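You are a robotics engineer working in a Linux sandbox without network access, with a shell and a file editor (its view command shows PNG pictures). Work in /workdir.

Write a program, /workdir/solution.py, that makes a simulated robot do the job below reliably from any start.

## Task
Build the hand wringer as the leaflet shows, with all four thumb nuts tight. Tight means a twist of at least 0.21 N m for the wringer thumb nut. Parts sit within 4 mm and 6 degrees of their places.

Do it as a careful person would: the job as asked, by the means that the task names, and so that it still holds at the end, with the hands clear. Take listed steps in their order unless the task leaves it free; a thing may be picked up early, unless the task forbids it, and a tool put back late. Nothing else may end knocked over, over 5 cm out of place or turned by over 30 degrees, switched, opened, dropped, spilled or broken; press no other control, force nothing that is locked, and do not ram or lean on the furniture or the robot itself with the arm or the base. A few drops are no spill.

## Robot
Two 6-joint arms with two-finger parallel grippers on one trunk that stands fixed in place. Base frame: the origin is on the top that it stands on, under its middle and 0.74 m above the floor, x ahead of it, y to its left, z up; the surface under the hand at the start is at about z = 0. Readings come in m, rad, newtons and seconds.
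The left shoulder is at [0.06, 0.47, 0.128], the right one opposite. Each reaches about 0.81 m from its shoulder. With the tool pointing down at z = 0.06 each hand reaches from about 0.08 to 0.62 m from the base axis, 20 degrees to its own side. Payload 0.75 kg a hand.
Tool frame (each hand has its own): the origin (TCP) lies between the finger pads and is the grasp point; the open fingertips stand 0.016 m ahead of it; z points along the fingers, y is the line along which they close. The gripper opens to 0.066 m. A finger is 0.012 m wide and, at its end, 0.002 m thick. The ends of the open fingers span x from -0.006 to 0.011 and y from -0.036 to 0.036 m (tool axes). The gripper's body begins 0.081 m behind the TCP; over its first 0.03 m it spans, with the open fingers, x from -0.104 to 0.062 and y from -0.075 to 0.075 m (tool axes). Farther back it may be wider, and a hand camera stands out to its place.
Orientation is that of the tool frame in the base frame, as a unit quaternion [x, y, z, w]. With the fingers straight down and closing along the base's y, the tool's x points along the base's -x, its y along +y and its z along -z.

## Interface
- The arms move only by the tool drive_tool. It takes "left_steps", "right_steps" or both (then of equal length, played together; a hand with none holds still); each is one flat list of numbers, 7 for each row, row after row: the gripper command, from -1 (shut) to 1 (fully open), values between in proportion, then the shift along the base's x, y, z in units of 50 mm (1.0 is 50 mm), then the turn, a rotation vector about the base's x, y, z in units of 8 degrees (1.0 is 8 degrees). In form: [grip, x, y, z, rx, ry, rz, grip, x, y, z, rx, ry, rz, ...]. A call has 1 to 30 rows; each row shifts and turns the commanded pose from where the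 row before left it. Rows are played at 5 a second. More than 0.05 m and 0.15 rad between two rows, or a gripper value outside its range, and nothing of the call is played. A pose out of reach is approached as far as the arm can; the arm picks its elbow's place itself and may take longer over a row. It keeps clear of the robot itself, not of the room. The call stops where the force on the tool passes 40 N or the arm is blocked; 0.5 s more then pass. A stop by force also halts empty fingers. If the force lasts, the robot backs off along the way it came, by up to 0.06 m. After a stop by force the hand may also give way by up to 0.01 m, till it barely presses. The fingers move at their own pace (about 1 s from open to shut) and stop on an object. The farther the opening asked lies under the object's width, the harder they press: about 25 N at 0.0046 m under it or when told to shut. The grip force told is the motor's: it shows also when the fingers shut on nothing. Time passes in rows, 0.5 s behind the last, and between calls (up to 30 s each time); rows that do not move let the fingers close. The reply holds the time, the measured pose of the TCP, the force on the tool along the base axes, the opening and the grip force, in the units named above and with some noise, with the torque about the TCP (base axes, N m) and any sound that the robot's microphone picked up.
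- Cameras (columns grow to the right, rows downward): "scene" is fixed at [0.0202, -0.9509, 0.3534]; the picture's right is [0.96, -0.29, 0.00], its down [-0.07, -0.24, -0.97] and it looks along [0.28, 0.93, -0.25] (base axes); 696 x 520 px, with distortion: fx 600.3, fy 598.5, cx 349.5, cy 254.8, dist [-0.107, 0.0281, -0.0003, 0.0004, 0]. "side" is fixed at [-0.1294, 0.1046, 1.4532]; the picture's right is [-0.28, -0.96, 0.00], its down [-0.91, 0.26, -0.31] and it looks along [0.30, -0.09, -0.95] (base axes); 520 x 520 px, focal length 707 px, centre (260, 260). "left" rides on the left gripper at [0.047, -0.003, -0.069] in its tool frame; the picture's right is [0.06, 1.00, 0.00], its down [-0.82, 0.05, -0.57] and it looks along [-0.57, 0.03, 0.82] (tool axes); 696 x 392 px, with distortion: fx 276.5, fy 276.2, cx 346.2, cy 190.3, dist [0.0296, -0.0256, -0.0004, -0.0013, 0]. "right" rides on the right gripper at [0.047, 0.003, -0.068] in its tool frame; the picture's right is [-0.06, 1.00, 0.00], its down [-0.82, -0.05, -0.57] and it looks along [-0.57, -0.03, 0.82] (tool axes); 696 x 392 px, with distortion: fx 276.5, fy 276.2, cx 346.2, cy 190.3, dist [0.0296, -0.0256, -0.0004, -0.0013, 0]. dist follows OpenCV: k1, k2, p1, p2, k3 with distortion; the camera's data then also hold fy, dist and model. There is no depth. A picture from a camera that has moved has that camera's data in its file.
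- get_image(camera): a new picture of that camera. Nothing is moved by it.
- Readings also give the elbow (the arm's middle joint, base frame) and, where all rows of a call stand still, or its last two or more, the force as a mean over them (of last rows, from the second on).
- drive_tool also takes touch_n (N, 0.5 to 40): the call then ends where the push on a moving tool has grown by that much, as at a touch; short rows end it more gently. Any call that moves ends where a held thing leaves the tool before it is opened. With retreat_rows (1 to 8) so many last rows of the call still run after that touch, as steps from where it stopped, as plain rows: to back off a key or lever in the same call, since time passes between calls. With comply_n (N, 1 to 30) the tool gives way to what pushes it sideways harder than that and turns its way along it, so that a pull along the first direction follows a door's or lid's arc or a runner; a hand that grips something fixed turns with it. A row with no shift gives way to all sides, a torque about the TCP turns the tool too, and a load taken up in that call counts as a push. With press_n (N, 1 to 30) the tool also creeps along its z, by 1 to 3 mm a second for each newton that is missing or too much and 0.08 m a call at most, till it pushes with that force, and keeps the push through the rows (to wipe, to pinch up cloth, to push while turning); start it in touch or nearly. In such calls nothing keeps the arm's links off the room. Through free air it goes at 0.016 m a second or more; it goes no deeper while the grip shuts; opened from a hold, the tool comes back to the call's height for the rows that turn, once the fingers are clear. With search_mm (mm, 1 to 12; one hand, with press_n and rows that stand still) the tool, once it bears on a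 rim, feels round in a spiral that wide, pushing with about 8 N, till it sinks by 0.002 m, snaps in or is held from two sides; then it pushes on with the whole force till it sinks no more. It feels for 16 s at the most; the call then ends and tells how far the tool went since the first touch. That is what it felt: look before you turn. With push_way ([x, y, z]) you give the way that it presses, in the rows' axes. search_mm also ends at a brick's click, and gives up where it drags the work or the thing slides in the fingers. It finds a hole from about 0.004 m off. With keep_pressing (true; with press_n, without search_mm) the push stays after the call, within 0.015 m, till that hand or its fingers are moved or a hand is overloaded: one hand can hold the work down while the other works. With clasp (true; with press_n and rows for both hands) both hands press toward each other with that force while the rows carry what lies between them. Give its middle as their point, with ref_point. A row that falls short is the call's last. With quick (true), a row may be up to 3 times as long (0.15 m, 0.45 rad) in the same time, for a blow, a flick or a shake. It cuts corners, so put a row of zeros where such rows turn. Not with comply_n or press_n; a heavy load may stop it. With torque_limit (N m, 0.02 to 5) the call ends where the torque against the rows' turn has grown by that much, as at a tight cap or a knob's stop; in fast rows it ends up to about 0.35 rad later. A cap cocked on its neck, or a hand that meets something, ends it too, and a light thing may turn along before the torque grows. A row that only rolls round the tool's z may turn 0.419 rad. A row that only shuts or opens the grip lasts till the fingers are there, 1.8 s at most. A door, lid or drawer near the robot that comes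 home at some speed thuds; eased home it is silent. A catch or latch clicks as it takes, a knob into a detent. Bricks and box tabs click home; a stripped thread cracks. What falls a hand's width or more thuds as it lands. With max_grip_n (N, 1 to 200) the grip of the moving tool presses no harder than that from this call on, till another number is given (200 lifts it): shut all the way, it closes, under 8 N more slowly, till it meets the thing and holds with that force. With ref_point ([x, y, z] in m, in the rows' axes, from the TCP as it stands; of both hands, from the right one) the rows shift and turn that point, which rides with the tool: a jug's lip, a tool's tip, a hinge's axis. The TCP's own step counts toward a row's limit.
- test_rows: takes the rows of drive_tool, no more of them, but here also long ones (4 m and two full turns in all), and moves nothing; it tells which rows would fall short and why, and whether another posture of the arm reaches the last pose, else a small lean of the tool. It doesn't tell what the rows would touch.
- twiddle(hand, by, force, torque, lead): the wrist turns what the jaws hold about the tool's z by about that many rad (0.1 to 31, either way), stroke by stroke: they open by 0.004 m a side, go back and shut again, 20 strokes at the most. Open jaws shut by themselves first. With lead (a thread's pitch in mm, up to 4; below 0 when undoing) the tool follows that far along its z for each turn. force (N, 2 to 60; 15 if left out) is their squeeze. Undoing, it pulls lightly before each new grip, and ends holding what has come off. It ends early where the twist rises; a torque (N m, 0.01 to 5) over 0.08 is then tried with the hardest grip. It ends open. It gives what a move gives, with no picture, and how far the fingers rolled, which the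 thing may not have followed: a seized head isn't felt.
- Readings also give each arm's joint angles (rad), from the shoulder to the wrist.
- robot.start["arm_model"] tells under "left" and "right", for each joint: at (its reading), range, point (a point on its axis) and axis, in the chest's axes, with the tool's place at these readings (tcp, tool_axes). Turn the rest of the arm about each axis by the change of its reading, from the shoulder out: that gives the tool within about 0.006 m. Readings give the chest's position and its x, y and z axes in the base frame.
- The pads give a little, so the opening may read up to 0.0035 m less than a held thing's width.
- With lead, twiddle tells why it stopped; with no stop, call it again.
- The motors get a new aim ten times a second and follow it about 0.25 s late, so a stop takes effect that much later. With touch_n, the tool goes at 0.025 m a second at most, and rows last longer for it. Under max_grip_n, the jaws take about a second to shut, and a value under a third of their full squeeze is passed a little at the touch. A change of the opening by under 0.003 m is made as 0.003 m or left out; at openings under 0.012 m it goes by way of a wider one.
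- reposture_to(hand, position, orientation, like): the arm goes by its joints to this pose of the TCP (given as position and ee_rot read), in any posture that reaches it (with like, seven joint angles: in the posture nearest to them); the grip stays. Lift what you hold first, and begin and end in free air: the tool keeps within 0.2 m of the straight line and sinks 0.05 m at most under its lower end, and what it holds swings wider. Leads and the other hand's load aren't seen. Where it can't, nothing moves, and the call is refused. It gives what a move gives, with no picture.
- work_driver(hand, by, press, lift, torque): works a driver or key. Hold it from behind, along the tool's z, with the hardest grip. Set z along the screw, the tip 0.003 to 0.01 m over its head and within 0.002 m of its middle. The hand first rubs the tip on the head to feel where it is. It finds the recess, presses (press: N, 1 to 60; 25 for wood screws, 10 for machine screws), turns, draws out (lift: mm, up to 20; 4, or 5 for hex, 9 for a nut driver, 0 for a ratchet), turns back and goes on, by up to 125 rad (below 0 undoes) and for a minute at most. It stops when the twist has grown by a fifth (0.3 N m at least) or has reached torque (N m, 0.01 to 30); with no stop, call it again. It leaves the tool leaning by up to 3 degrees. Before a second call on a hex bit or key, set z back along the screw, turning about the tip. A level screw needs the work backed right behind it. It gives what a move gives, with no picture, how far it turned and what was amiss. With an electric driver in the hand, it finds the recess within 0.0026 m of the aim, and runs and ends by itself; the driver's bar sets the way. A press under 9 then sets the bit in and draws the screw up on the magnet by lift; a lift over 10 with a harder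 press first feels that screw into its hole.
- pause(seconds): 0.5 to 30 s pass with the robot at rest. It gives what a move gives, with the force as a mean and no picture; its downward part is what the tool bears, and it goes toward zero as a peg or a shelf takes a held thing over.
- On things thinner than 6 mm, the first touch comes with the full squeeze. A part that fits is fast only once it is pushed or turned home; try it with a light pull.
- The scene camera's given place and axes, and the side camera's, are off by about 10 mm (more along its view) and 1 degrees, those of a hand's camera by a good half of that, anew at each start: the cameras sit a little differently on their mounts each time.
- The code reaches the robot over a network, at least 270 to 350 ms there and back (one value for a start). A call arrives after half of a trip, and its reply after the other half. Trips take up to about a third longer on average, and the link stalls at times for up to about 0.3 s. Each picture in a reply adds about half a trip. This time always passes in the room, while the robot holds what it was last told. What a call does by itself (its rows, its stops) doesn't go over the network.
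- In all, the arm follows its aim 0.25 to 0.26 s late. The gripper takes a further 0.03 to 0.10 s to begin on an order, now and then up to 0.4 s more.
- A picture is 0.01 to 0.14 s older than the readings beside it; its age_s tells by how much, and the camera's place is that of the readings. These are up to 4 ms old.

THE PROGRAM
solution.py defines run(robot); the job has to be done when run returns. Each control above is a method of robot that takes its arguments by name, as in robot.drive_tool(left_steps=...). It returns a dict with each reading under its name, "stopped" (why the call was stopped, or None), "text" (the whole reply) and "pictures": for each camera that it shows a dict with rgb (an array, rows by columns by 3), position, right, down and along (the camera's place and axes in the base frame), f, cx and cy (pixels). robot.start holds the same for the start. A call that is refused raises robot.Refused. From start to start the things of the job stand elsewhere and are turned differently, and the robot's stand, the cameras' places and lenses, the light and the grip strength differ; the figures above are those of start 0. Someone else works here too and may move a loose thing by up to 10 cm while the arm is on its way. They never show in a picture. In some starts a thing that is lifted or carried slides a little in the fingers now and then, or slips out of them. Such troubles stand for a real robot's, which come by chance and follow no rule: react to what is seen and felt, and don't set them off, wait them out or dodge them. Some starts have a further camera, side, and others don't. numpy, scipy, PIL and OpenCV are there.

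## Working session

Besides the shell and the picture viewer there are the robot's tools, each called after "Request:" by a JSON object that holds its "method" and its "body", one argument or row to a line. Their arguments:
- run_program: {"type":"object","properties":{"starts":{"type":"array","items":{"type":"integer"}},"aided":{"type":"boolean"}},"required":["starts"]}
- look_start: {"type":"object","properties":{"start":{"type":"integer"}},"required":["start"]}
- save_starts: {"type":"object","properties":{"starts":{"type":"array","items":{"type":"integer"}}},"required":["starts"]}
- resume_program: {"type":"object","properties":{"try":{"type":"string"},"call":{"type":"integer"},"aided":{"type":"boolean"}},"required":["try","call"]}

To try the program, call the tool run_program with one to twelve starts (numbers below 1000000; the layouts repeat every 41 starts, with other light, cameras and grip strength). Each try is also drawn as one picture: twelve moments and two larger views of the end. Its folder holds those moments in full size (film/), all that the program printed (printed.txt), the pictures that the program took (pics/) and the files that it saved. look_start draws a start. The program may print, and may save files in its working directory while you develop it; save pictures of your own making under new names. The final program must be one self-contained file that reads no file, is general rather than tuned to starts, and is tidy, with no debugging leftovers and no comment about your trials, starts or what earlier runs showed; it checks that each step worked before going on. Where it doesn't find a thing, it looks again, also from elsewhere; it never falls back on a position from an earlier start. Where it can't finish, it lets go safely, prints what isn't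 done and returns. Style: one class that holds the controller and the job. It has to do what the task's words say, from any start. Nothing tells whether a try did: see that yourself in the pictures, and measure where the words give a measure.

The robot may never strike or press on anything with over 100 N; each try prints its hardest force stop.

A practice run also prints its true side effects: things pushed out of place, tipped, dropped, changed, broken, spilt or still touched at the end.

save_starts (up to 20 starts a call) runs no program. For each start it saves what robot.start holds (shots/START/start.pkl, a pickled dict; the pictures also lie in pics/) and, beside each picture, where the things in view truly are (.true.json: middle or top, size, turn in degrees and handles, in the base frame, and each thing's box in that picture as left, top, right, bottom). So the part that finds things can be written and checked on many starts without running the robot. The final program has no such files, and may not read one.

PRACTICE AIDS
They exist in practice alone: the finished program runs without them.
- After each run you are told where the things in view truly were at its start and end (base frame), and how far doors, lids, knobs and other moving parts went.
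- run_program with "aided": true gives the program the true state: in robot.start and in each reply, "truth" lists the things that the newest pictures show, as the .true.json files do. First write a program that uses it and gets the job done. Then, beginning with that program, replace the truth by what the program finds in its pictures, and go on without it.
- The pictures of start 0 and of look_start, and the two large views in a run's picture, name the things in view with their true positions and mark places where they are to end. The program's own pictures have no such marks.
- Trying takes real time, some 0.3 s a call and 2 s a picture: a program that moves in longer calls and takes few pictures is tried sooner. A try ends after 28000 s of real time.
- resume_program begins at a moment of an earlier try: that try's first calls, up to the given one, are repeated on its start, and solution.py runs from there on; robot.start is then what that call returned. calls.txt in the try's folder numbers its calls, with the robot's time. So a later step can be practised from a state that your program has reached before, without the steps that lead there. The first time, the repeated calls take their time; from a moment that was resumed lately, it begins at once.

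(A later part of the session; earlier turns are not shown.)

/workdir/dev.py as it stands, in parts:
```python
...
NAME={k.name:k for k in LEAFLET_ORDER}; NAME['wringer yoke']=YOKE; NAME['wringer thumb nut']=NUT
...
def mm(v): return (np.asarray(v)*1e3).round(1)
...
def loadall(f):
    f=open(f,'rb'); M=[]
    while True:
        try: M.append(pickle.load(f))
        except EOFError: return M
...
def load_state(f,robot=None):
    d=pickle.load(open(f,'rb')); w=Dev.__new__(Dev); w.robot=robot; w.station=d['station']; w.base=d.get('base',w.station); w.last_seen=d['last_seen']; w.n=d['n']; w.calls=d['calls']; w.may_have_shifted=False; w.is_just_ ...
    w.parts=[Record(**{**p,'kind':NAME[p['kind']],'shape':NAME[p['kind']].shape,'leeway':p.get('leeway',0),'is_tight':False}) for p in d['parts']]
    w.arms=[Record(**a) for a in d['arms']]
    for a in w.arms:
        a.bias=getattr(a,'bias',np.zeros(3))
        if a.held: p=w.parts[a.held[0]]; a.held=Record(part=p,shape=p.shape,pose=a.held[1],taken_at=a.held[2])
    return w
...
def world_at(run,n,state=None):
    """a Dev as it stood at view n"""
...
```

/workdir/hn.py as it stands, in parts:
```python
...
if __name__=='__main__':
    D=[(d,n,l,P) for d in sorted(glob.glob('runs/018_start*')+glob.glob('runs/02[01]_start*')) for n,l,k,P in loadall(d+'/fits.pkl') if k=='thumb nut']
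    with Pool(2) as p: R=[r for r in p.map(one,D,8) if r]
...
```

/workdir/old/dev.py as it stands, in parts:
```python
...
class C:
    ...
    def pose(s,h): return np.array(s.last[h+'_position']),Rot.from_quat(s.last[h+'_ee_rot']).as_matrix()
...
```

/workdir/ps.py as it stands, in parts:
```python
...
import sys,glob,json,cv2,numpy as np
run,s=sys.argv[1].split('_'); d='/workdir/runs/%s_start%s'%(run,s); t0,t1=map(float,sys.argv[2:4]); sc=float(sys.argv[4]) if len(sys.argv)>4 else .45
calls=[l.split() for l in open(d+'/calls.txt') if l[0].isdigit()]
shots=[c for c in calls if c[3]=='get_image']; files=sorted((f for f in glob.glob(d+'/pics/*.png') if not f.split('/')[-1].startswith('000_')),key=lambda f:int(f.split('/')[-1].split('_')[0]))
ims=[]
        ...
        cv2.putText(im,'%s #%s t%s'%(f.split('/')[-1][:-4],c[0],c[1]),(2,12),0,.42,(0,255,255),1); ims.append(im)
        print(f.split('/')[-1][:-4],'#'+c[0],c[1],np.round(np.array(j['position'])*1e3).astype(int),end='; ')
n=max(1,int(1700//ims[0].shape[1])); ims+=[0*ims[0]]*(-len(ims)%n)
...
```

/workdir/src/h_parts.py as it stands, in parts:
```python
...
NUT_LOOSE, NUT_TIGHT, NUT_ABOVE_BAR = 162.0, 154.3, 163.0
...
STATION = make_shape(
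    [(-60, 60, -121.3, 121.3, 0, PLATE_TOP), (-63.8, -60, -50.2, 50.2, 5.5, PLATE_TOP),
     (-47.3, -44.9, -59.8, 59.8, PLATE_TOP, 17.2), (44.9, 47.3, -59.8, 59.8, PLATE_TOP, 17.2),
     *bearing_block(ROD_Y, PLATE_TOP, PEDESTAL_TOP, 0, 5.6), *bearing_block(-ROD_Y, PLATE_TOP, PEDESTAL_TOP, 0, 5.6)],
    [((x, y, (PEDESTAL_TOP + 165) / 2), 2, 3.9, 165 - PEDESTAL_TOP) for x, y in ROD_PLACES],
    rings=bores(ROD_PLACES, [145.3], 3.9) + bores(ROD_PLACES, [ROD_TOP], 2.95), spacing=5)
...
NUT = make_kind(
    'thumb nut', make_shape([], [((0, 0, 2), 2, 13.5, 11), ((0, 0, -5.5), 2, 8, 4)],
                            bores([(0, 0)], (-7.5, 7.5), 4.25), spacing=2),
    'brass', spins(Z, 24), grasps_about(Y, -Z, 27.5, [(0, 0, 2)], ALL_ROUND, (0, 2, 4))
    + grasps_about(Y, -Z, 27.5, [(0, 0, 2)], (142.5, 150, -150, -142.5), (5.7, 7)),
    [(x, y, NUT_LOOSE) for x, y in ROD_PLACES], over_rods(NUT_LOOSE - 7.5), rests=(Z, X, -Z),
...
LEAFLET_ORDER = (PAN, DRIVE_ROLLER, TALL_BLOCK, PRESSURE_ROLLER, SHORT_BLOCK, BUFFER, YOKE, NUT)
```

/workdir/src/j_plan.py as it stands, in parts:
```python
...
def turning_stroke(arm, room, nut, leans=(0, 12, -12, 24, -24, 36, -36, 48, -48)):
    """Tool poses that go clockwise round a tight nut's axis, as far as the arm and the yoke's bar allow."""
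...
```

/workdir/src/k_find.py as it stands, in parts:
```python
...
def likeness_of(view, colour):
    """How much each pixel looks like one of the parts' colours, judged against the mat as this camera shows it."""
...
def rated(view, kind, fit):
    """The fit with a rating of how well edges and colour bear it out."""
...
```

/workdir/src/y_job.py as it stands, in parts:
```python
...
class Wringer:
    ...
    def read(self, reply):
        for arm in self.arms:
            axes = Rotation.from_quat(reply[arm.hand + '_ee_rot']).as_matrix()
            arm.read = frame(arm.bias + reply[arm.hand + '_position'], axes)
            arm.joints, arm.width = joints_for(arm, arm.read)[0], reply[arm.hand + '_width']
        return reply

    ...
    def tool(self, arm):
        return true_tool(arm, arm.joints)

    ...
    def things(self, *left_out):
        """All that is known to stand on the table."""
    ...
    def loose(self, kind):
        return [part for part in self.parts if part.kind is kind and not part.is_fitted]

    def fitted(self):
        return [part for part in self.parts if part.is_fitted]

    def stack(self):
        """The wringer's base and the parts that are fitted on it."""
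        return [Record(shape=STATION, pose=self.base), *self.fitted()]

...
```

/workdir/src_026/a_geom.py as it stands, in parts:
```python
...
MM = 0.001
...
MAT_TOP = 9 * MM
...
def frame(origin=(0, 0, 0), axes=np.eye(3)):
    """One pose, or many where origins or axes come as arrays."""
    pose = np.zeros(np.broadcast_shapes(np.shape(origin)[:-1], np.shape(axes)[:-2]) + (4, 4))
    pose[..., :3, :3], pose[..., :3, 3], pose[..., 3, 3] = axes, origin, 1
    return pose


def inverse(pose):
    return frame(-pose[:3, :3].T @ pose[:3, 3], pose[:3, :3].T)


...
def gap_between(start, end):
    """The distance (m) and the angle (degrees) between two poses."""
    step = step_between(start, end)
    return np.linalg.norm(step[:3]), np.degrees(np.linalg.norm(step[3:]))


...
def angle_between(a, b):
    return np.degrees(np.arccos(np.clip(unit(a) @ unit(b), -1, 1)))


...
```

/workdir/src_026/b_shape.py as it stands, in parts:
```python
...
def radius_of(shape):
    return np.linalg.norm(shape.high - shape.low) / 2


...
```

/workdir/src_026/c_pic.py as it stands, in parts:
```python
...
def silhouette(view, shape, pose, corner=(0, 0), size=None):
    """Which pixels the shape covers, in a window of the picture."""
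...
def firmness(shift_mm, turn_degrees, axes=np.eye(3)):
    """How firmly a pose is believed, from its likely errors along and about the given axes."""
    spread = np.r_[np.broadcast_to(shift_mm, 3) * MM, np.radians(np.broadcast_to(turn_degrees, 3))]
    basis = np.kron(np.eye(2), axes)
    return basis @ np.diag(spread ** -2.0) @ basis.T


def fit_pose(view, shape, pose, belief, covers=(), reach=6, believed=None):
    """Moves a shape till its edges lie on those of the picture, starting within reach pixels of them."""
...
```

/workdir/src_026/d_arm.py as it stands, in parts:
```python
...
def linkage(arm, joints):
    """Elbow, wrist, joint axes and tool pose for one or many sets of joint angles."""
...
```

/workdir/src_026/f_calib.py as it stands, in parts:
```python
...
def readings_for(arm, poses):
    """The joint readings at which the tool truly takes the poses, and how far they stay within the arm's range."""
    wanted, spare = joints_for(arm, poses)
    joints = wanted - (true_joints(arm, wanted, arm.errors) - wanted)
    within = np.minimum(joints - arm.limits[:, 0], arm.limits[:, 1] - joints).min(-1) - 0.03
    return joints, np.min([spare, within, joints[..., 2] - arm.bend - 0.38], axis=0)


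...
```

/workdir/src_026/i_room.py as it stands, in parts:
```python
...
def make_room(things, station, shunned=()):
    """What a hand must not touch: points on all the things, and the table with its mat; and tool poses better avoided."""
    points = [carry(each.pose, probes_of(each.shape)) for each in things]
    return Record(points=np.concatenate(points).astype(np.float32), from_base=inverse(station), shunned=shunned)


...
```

View /tmp/o.png

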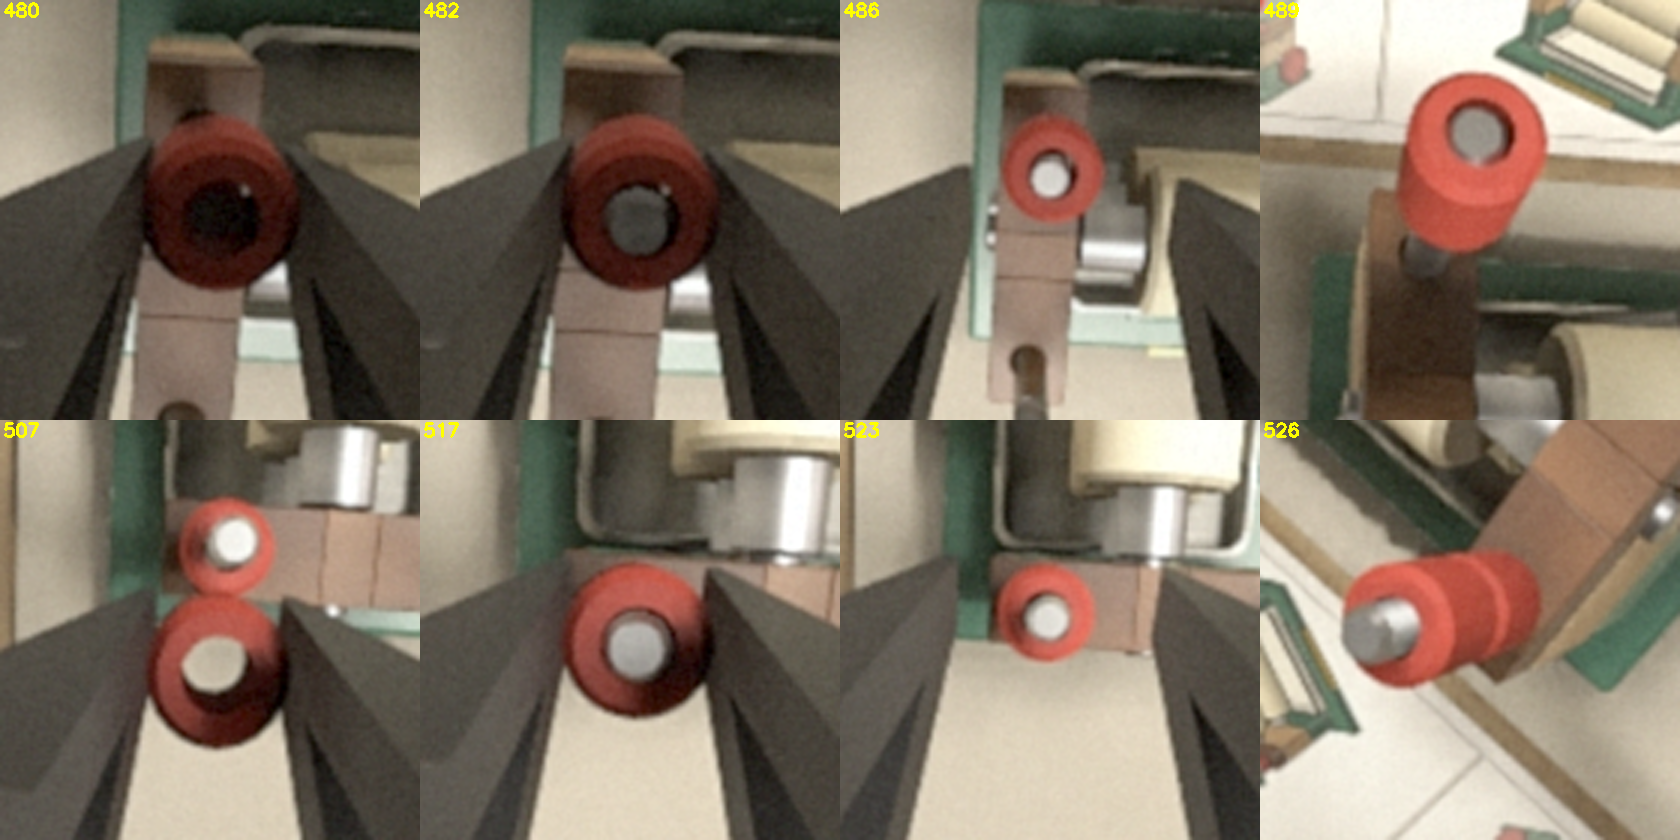

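```bash
cd /workdir && cat > pl.py <<'EOF'
"""pl.py 026_83 t0 t1: the pictures of an unaided run with the number of drive calls between them"""
import sys,glob,json,numpy as np
run,s=sys.argv[1].split('_'); d='/workdir/runs/%s_start%s'%(run,s); t0,t1=map(float,sys.argv[2:4])
calls=[l.split() for l in open(d+'/calls.txt') if l[0].isdigit()]
shots=[c for c in calls if c[3]=='get_image']; files=sorted((f for f in glob.glob(d+'/pics/*.png') if not f.split('/')[-1].startswith('000_')),key=lambda f:int(f.split('/')[-1].split('_')[0]))
last=0
for c,f in zip(shots,files):
    if t0<=float(c[1])<=t1:
        j=json.load(open(f[:-4]+'.json')); print('(+%d) %s t%.0f %s'%(int(c[0])-last-1,f.split('/')[-1][:-4].replace('_left','L').replace('_right','R'),float(c[1]),np.round(np.array(j['position'])*1e3).astype(int)),end=' ')
    last=int(c[0])
print('(+%d) end'%(len(calls)-last))
EOF
for s in 83 76; do echo == $s; python pl.py 026_$s 1150 3000; done; sort runs/026_start83/calls.txt | awk '{$1="";$2="";print}' | sort | uniq -c
```

```text
== 83
(+3) 539R t1152 [ 429 -110  259] (+1) 541R t1154 [ 430 -110  254] (+2) 544R t1158 [ 430 -110  283] (+2) 547L t1169 [394 139 263] (+31) 581L t1332 [352  92 286] (+31) 615R t1492 [ 397 -150  289] (+30) 648R t1646 [ 397 -147  266] (+31) 682R t1814 [ 463 -115  291] (+31) 715R t1910 [ 364 -128  282] (+19) 736L t1983 [359 119 275] (+8) 745L t2002 [454 104 287] (+10) 756L t2024 [293  79 350] (+1) 758L t2030 [458 119 280] (+12) 771L t2062 [296  81 347] (+1) 773L t2070 [362 120 276] (+21) 796R t2147 [ 366 -126  281] (+9) 806R t2172 [ 382 -146  294] (+1) 808R t2179 [ 467 -134  291] (+7) 817R t2193 [ 472 -129  307] (+2) 820L t2202 [365 120 277] (+10) 831L t2228 [354  87 288] (+1) 833L t2233 [462 122 281] (+26) 861L t2310 [460 121 280] (+7) 869L t2326 [458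 121 292] (+2) end
== 76
(+2) 542R t1160 [ 234 -382  154] (+4) 547R t1169 [ 228 -385  134] (+1) 549R t1175 [255 -38 127] (+5) 555R t1186 [256 -37 132] (+2) 559L t1199 [250  27 148] (+5) 565L t1210 [248  25 134] (+1) 567L t1216 [379 167 284] (+5) 573L t1227 [363 178 252] (+1) 575L t1229 [362 178 251] (+2) 578L t1233 [362 179 278] (+2) 581R t1242 [ 451 -324  159] (+7) 590R t1258 [ 429 -331  146] (+1) 592R t1266 [453 -37 295] (+7) 600R t1285 [451 -39 264] (+1) 602R t1287 [450 -39 264] (+2) 605R t1291 [452 -40 292] (+2) 608R t1300 [ 158 -296  145] (+1) 610R t1305 [ 151 -348  146] (+5) 616R t1316 [ 148 -349  130] (+1) 618R t1324 [390 -35 292] (+6) 626R t1337 [392 -43 262] (+1) 628R t1339 [391 -43 260] (+2) 631R t1344 [391 -44 289] (+2) 634L t1353 [410 136 286] (+30) 667L t1508 [354 143 288] (+32) 702R t1673 [ 394 -105  247] (+38) 743R t1841 [ 351 -103  265] (+31) 776R t2009 [ 336 -102  238] (+18) 796R t2075 [454 -76 286] (+40) 838L t2187 [365 176 277] (+11) 850L t2215 [293 161 346] (+1) 852L t2221 [491 178 281] (+18) 872L t2289 [490 179 282] (+10) 883L t2314 [458 194 296] (+1) 885L t2318 [370 181 282] (+18) 905R t2382 [451 -76 283] (+8) 914R t2400 [456 -74 301] (+1) 916R t2406 [ 339 -101  237] (+9) 926R t2424 [ 408 -125  253] (+2) 929L t2433 [374 179 279] (+9) 939L t2456 [358 149 284] (+2) end
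    648   s drive_tool
    159   s get_image
```

```bash
cd /workdir && python - <<'EOF'
import cv2,numpy as np
ims=[]
for d,n in (('83','745'),('83','758'),('83','833'),('76','838'),('76','885'),('83','756')):
    im=cv2.imread('runs/026_start%s/pics/%s_left.png'%(d,n)); im=cv2.resize((255*(im/255)**.75).astype(np.uint8),None,fx=.8,fy=.8,interpolation=cv2.INTER_AREA); cv2.putText(im,d+':'+n,(3,16),0,.6,(0,255,255),2); ims.append(im)
cv2.imwrite('/tmp/o.png',np.vstack([np.hstack(ims[:3]),np.hstack(ims[3:])]))
EOF
for r in "83 1995 2065" "76 2185 2222"; do set -- $r; awk -v a=$2 -v b=$3 '$2>=a&&$2<=b{printf "%s:%.1f%s ",$1,$2-l,($4=="get_image"?"img":""); } {l=$2}' runs/026_start$1/calls.txt; echo; done
python - <<'EOF'
import glob,re,numpy as np
# forces at the ends of winding strokes in run 025
for f in sorted(glob.glob('/workdir/runs/025*/log.txt')):
    L=open(f).read().split('\n'); F={'l':[], 'r':[]}; on=False
    for l in L:
        on|=l.startswith('STATE spin')
        m=re.match(r'\s+([lr]) t=.*\] \[([^\]]*)\] w2[5-9]',l)
        if on and m: F[m.group(1)].append([float(t) for t in m.group(2).split()])
    print(f[-19:-8],{k:(np.linalg.norm(v,axis=1).max().round(),np.array(v)[np.linalg.norm(v,axis=1).argmax()].tolist()) for k,v in F.items() if v})
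EOF
```

```text
681:1.5 682:1.9 683:4.3 684:0.3img 685:2.2 686:2.0 687:2.3 688:2.2 689:2.3 690:2.4 691:2.3 692:1.8 693:2.5 694:2.1 695:0.4img 696:5.3 697:0.3img 698:2.2 699:2.3 700:2.3 701:3.8 702:3.9 703:3.9 704:3.1 705:1.6 706:2.1 707:1.9 708:2.7 709:2.1 710:0.4img 
774:4.0 775:0.3img 776:2.8 777:2.1 778:2.3 779:2.3 780:3.9 781:4.3 782:1.6 783:1.5 784:1.9 785:3.1 786:1.7 787:0.4img 788:6.2 789:0.3img 
025_start64 {'l': (np.float64(18.0), [-14.4, 10.0, 0.7]), 'r': (np.float64(18.0), [13.8, 11.2, 0.2])}
025_start65 {'l': (np.float64(24.0), [-9.6, 9.9, -20.2]), 'r': (np.float64(17.0), [10.5, 12.5, 3.1])}
025_start66 {'l': (np.float64(17.0), [-12.9, 11.6, 0.0]), 'r': (np.float64(17.0), [12.2, 11.6, 2.9])}
025_start67 {'l': (np.float64(18.0), [12.9, -12.2, -3.1]), 'r': (np.float64(19.0), [-10.5, -10.8, -11.8])}
025_start68 {'l': (np.float64(20.0), [-15.5, 6.0, -11.5]), 'r': (np.float64(17.0), [10.4, 13.5, 2.1])}
025_start69 {'l': (np.float64(17.0), [15.4, -6.0, -4.8]), 'r': (np.float64(17.0), [-7.9, -15.5, -0.5])}
025_start70 {'l': (np.float64(19.0), [-13.6, 6.7, -11.2]), 'r': (np.float64(17.0), [-10.6, -9.1, -10.4])}
025_start71 {}
025_start72 {'l': (np.float64(17.0), [11.6, -12.0, 2.5]), 'r': (np.float64(20.0), [-10.7, -11.8, -11.3])}
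025_start73 {'l': (np.float64(18.0), [12.8, -12.6, -3.4]), 'r': (np.float64(18.0), [-10.5, -11.3, -9.8])}
025_start74 {'l': (np.float64(18.0), [12.1, -13.6, 3.1]), 'r': (np.float64(23.0), [-10.9, -10.2, -17.3])}
025_start75 {'l': (np.float64(18.0), [12.6, -12.1, 3.4]), 'r': (np.float64(21.0), [-11.0, -17.1, -3.7])}
```

View /tmp/o.png

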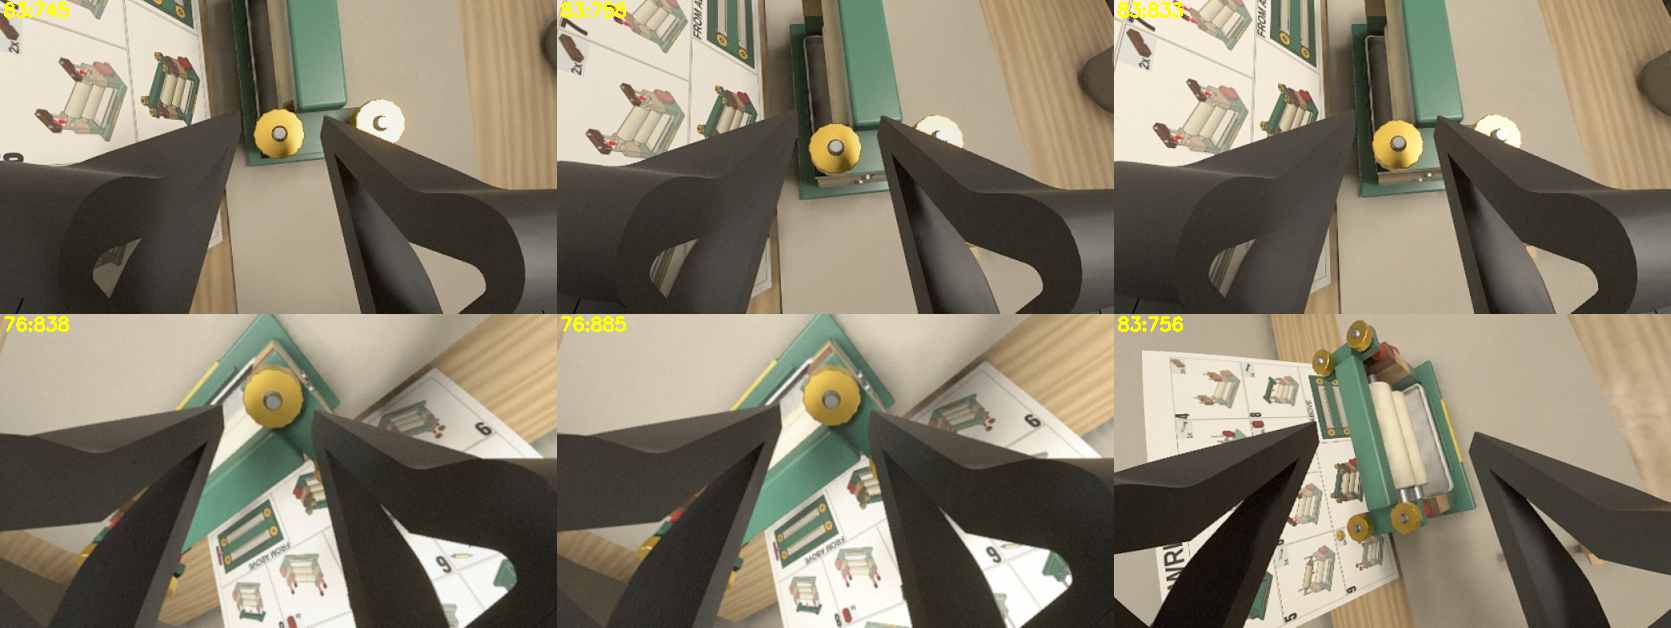

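```bash
cd /workdir && cat > /tmp/n10.py <<'EOF'
import sys; sys.path.insert(0,'/workdir')
from dev import *
import dev; dev.log=lambda *a:None
def jac(arm,q):
    L=linkage(arm,q); tip=L.tool[:3,3]; piv=[arm.shoulder,arm.shoulder,L.elbow,L.wrist,L.wrist,L.wrist]
    return np.array([np.r_[np.cross(h,tip-p),h] for h,p in zip(L.hinges,piv)]).T
for run in ('025_start64','024_start63','024_start62','023_start43','023_start45'):
    f=glob.glob('runs/%s/state_thumb3.pkl'%run)[0]; w=load_state(f)
    for p in w.loose(NUT): p.is_fitted=True; p.pose=w.base@NUT.places[3]
    print(run,mm(w.base[:3,3]))
    for nut in [p for p in w.fitted() if p.kind is NUT]:
        arm=w.arms[int(nut.pose[1,3]<w.base[1,3])]
        for level in (NUT_ABOVE_BAR,NUT_TIGHT):
            T=turning_stroke(arm,make_room(w.things(nut),w.station),frame((*nut.pose[:2,3],MAT_TOP+level*MM)))
            q,sp=readings_for(arm,T); g=[np.linalg.norm(np.linalg.inv(jac(arm,x).T)[:3,2]) for x in q]
            print('  ',arm.hand,mm(nut.pose[:2,3]).round(),level,'n',len(T),'lean %.0f'%angle_between(T[0][:3,2],-Z),'spare %.2f'%sp.min(),'fold %.2f-%.2f'%((q[:,2]-arm.bend).min(),(q[:,2]-arm.bend).max()),'N per elbow Nm %.1f'%max(g))
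EOF
python /tmp/n10.py; rm -f log.txt fits.pkl
```

```text
025_start64 [422.9  -4.1   9. ]
   right [ 394. -102.] 163.0 n 28 lean 0 spare 0.28 fold 0.76-0.82 N per elbow Nm 8.9
   right [ 394. -102.] 154.3 n 13 lean 0 spare 0.38 fold 0.80-0.81 N per elbow Nm 8.5
   left [452.  94.] 163.0 n 19 lean 24 spare 0.22 fold 0.63-1.07 N per elbow Nm 10.6
   left [452.  94.] 154.3 n 7 lean 48 spare 0.35 fold 0.77-1.46 N per elbow Nm 8.8
   left [396.  95.] 163.0 n 28 lean 0 spare 0.25 fold 0.70-0.77 N per elbow Nm 9.6
   left [396.  95.] 154.3 n 13 lean 0 spare 0.32 fold 0.74-0.75 N per elbow Nm 9.1
   right [ 450. -103.] 163.0 n 21 lean 36 spare 0.30 fold 0.71-1.37 N per elbow Nm 9.4
   right [ 450. -103.] 154.3 n 8 lean 48 spare 0.31 fold 0.72-1.52 N per elbow Nm 9.3
024_start63 [428.3 -51.1   9. ]
   right [ 456. -150.] 163.0 n 28 lean 0 spare 0.21 fold 0.66-0.73 N per elbow Nm 10.2
   right [ 456. -150.] 154.3 n 14 lean 0 spare 0.28 fold 0.71-0.76 N per elbow Nm 9.6
   left [456.  47.] 163.0 n 16 lean 36 spare 0.26 fold 0.68-1.15 N per elbow Nm 9.8
   left [456.  47.] 154.3 n 6 lean 48 spare 0.34 fold 0.76-1.30 N per elbow Nm 8.9
   left [400.  47.] 163.0 n 19 lean 24 spare 0.23 fold 0.65-1.08 N per elbow Nm 10.3
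   left [400.  47.] 154.3 n 16 lean 36 spare 0.47 fold 0.93-1.36 N per elbow Nm 7.4
024_start62 [427.2  44.3   9. ]
   left [457. 142.] 163.0 n 24 lean 12 spare 0.22 fold 0.64-0.95 N per elbow Nm 10.5
   left [457. 142.] 154.3 n 13 lean 0 spare 0.24 fold 0.66-0.71 N per elbow Nm 10.2
   left [401. 143.] 163.0 n 28 lean 0 spare 0.33 fold 0.94-0.98 N per elbow Nm 7.3
   left [401. 143.] 154.3 n 13 lean 0 spare 0.55 fold 0.97-0.97 N per elbow Nm 7.1
   right [453. -55.] 163.0 n 16 lean 36 spare 0.34 fold 0.75-1.18 N per elbow Nm 9.0
   right [453. -55.] 154.3 n 7 lean 48 spare 0.26 fold 0.68-1.38 N per elbow Nm 9.9
023_start43 [432.3  50.8   9. ]
   left [404. 149.] 163.0 n 28 lean 0 spare 0.32 fold 0.95-1.00 N per elbow Nm 7.2
   left [404. 149.] 154.3 n 13 lean 0 spare 0.56 fold 0.98-0.99 N per elbow Nm 7.0
   right [460. -48.] 163.0 n 16 lean 36 spare 0.25 fold 0.67-1.13 N per elbow Nm 10.1
   right [460. -48.] 154.3 n 6 lean 48 spare 0.37 fold 0.78-1.33 N per elbow Nm 8.6
   left [460. 149.] 163.0 n 24 lean 12 spare 0.24 fold 0.67-0.97 N per elbow Nm 10.1
   left [460. 149.] 154.3 n 13 lean 0 spare 0.26 fold 0.68-0.73 N per elbow Nm 9.9
   right [404. -48.] 163.0 n 19 lean 24 spare 0.22 fold 0.64-1.06 N per elbow Nm 10.5
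   right [404. -48.] 154.3 n 15 lean 36 spare 0.47 fold 0.92-1.34 N per elbow Nm 7.4
023_start45 [422.9 -56.1   9. ]
   left [397.  43.] 163.0 n 19 lean 36 spare 0.34 fold 0.75-1.33 N per elbow Nm 9.0
   left [397.  43.] 154.3 n 16 lean 36 spare 0.47 fold 0.90-1.35 N per elbow Nm 7.6
   right [ 449. -155.] 163.0 n 28 lean 0 spare 0.31 fold 0.72-0.78 N per elbow Nm 9.4
   right [ 449. -155.] 154.3 n 14 lean 0 spare 0.35 fold 0.76-0.80 N per elbow Nm 8.9
   right [ 393. -154.] 163.0 n 28 lean 0 spare 0.42 fold 1.00-1.04 N per elbow Nm 6.9
   right [ 393. -154.] 154.3 n 13 lean 0 spare 0.63 fold 1.03-1.04 N per elbow Nm 6.7
   left [453.  42.] 163.0 n 16 lean 36 spare 0.24 fold 0.65-1.14 N per elbow Nm 10.3
   left [453.  42.] 154.3 n 6 lean 48 spare 0.34 fold 0.75-1.30 N per elbow Nm 9.0
```

```bash
cd /workdir && sed -n 120,140p dev.py | cut -c1-260; cat > /tmp/n11.py <<'EOF'
import sys; sys.path.insert(0,'/workdir')
from dev import *
import dev,collections; dev.log=lambda *a:None
R=collections.defaultdict(list)
for d in sorted(glob.glob('runs/02[45]_start*')):
    run=d[5:].replace('start','')
    for n,label,name,pose in loadall(d+'/fits.pkl'):
        kind=NAME.get(name)
        if not label.startswith('inplace') or kind is None: continue
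        w,A,v=world_at(run,n)
        v.pose=w.base@inverse(fit_pose(v,STATION,w.base,firmness(2,.25),w.fitted(),5).pose)@v.pose
        nxt=LEAFLET_ORDER[min(7,[k is kind for k in LEAFLET_ORDER].index(True)+1)]
        done=sum(p.kind is kind for p in w.fitted())==len(kind.places)
        for k in [kind]+[nxt]*(done and nxt is not kind):
            for P in w.base@k.places:
                me=[p for p in w.fitted() if p.kind is k and np.linalg.norm(p.pose[:2,3]-P[:2,3])<.01]
                if me and me[0].is_fitted and k is NUT and 'spin' in label: continue
                if np.linalg.norm(v.pose[:3,3]-P[:3,3])>.16+1.3*radius_of(k.shape): continue
                Q=me[0].pose if me else P
                f=rated(v,k,fit_pose(v,k.shape,Q,firmness((2,2,1.5),1),[e for e in w.stack() if not me or e is not me[0]],5))
                if f.share>.3: R[k.name,bool(me)].append((f.support,f.rating,gap_between(f.pose,Q)[0]*1e3,likeness_of(v,k.colour)[silhouette(v,k.shape,f.pose)>0].mean()))
for key in sorted(R):
    a=np.array(R[key]); q=(2,10,50) if key[1] else (50,90,100)
    ok=(a[:,0]>(.33 if NAME[key[0]].is_large else .46))&(a[:,2]<3.8)
    print(key,len(a),'support',np.percentile(a[:,0],q).round(2),'rating',np.percentile(a[:,1],q).round(2),'colour',np.percentile(a[:,3],q).round(2),'pass now',ok.sum(),'with rating>.5',(ok&(a[:,1]>.5)).sum())
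EOF
timeout 550 python /tmp/n11.py; rm -f log.txt fits.pkl
```

```text
    return w
def loadview(f):
    d=pickle.load(open(f,'rb'))
    if d['pic']['rgb'].ndim<3: d['pic']['rgb']=cv2.imdecode(d['pic']['rgb'],1)
    v=make_view(d['pic']); v.pose=d['pose']; mask_fingers(v,d['tool'],d['width']); v.__dict__.update({k:d[k] for k in d if k not in('pic',)}); v.file=f
    v.arm=Record(hand=v.hand,mat=d.get('mat')); return v
def world_at(run,n,state=None):
    """a Dev as it stood at view n"""
    run=run if 'start' in run else run.replace('_','_start')
    v=loadview(f'/workdir/runs/{run}/view{n:03d}.pkl'); w=load_state(f'/workdir/runs/{run}/state_cal.pkl')
    w.parts=[Record(kind=NAME[k],shape=NAME[k].shape,pose=P,is_fitted=f,leeway=0,is_tight=False) for k,P,f in v.parts]
    A=w.arms[v.hand=='right']; A.joints=v.joints; A.width=v.width; v.arm=A; v.stated=linkage(A,v.joints).tool@A.stated; w.located(v)
    if v.held:
        k=NAME[v.held[0]]; p=min(w.loose(k),key=lambda p:np.linalg.norm(p.pose[:3,3]-v.tool[:3,3])); A.held=Record(part=p,shape=p.shape,pose=v.held[1])
    return w,A,v
def start_no(robot):
    """layout, and whether it is the very start that was saved"""
    import glob
    def key(s): return np.array(sorted(tuple(t['centre']) for t in s['truth'] if 'roller' in t['name'] or 'yoke' in t['name']))
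    for d in glob.glob('/workdir/shots/*/start.pkl'):
        s=pickle.load(open(d,'rb'))
('drip pan', True) 24 support [0.43 0.53 0.6 ] rating [0.41 0.47 0.61] colour [0.29 0.31 0.38] pass now 24 with rating>.5 19
('drive roller', False) 24 support [0.19 0.25 0.41] rating [0.   0.01 0.06] colour [0.66 0.72 0.73] pass now 1 with rating>.5 0
('drive roller', True) 24 support [0.51 0.56 0.63] rating [0.59 0.64 0.71] colour [0.67 0.72 0.79] pass now 24 with rating>.5 24
('pressure roller', False) 24 support [0.17 0.24 0.31] rating [0.23 0.27 0.32] colour [0.57 0.58 0.6 ] pass now 0 with rating>.5 0
('pressure roller', True) 24 support [0.56 0.64 0.69] rating [0.65 0.71 0.77] colour [0.78 0.78 0.8 ] pass now 24 with rating>.5 24
('rubber buffer', False) 80 support [0.3  0.4  0.48] rating [0.   0.01 0.09] colour [0.   0.01 0.09] pass now 3 with rating>.5 0
('rubber buffer', True) 124 support [0.53 0.62 0.74] rating [0.55 0.67 0.79] colour [0.48 0.6  0.65] pass now 122 with rating>.5 122
('short bearing block', True) 47 support [0.77 0.78 0.81] rating [0.88 0.89 0.92] colour [0.66 0.67 0.71] pass now 47 with rating>.5 47
('tall bearing block', True) 21 support [0.68 0.74 0.79] rating [0.79 0.85 0.9 ] colour [0.65 0.73 0.77] pass now 21 with rating>.5 21
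('thumb nut', False) 39 support [0.17 0.27 0.33] rating [0.01 0.04 0.19] colour [0.02 0.05 0.16] pass now 0 with rating>.5 0
('thumb nut', True) 199 support [0.32 0.7  0.77] rating [0.39 0.74 0.86] colour [0.34 0.68 0.88] pass now 194 with rating>.5 194
('yoke', False) 16 support [0.25 0.39 0.46] rating [0.02 0.04 0.05] colour [0.03 0.06 0.11] pass now 5 with rating>.5 0
('yoke', True) 23 support [0.67 0.68 0.72] rating [0.79 0.8  0.84] colour [0.85 0.86 0.88] pass now 22 with rating>.5 22
```

```bash
cd /workdir && ls && wc -l src/*.py solution.py && diff <(cat src_026/[a-y]_*.py) solution.py && echo same
```

```text
__pycache__
b1.py
b2.py
b3.py
bench.pkl
bench.py
build.sh
cache
crop.py
dev.py
e1.py
e2.py
ed.py
hb.py
hb2.py
hb3.py
hn.py
kin.py
lg.py
lt.py
lx.py
mkbench.py
models.py
nutx.py
old
p1.py
pics
pl.py
ps.py
runs
sheet.py
shots
show.sh
solution.py
src
src_015
src_017
src_018
src_020
src_021
src_023
src_025
src_026
st1.py
start0
t10.py
t11.py
t12.py
t13.py
t14.py
t20.py
t21.py
t22.py
t9.py
tile.py
tmp_a.py
tr.py
truth.py
u1.py
u10.py
u11.py
u12.py
u13.py
u2.py
u3.py
u4.py
u5.py
u6.py
u7.py
u8.py
u9.py
v
v1.py
v2.py
vis.py
w1.py
w10.py
w2.py
w3.py
w4.py
w5.py
w6.py
w7.py
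w8.py
w9.py
zoom.py
    92 src/a_geom.py
   147 src/b_shape.py
   167 src/c_pic.py
    70 src/d_arm.py
    43 src/e_fingers.py
    69 src/f_calib.py
    62 src/g_search.py
   157 src/h_parts.py
   102 src/i_room.py
   230 src/j_plan.py
   239 src/k_find.py
   855 src/y_job.py
  2233 solution.py
  4466 total
same
```

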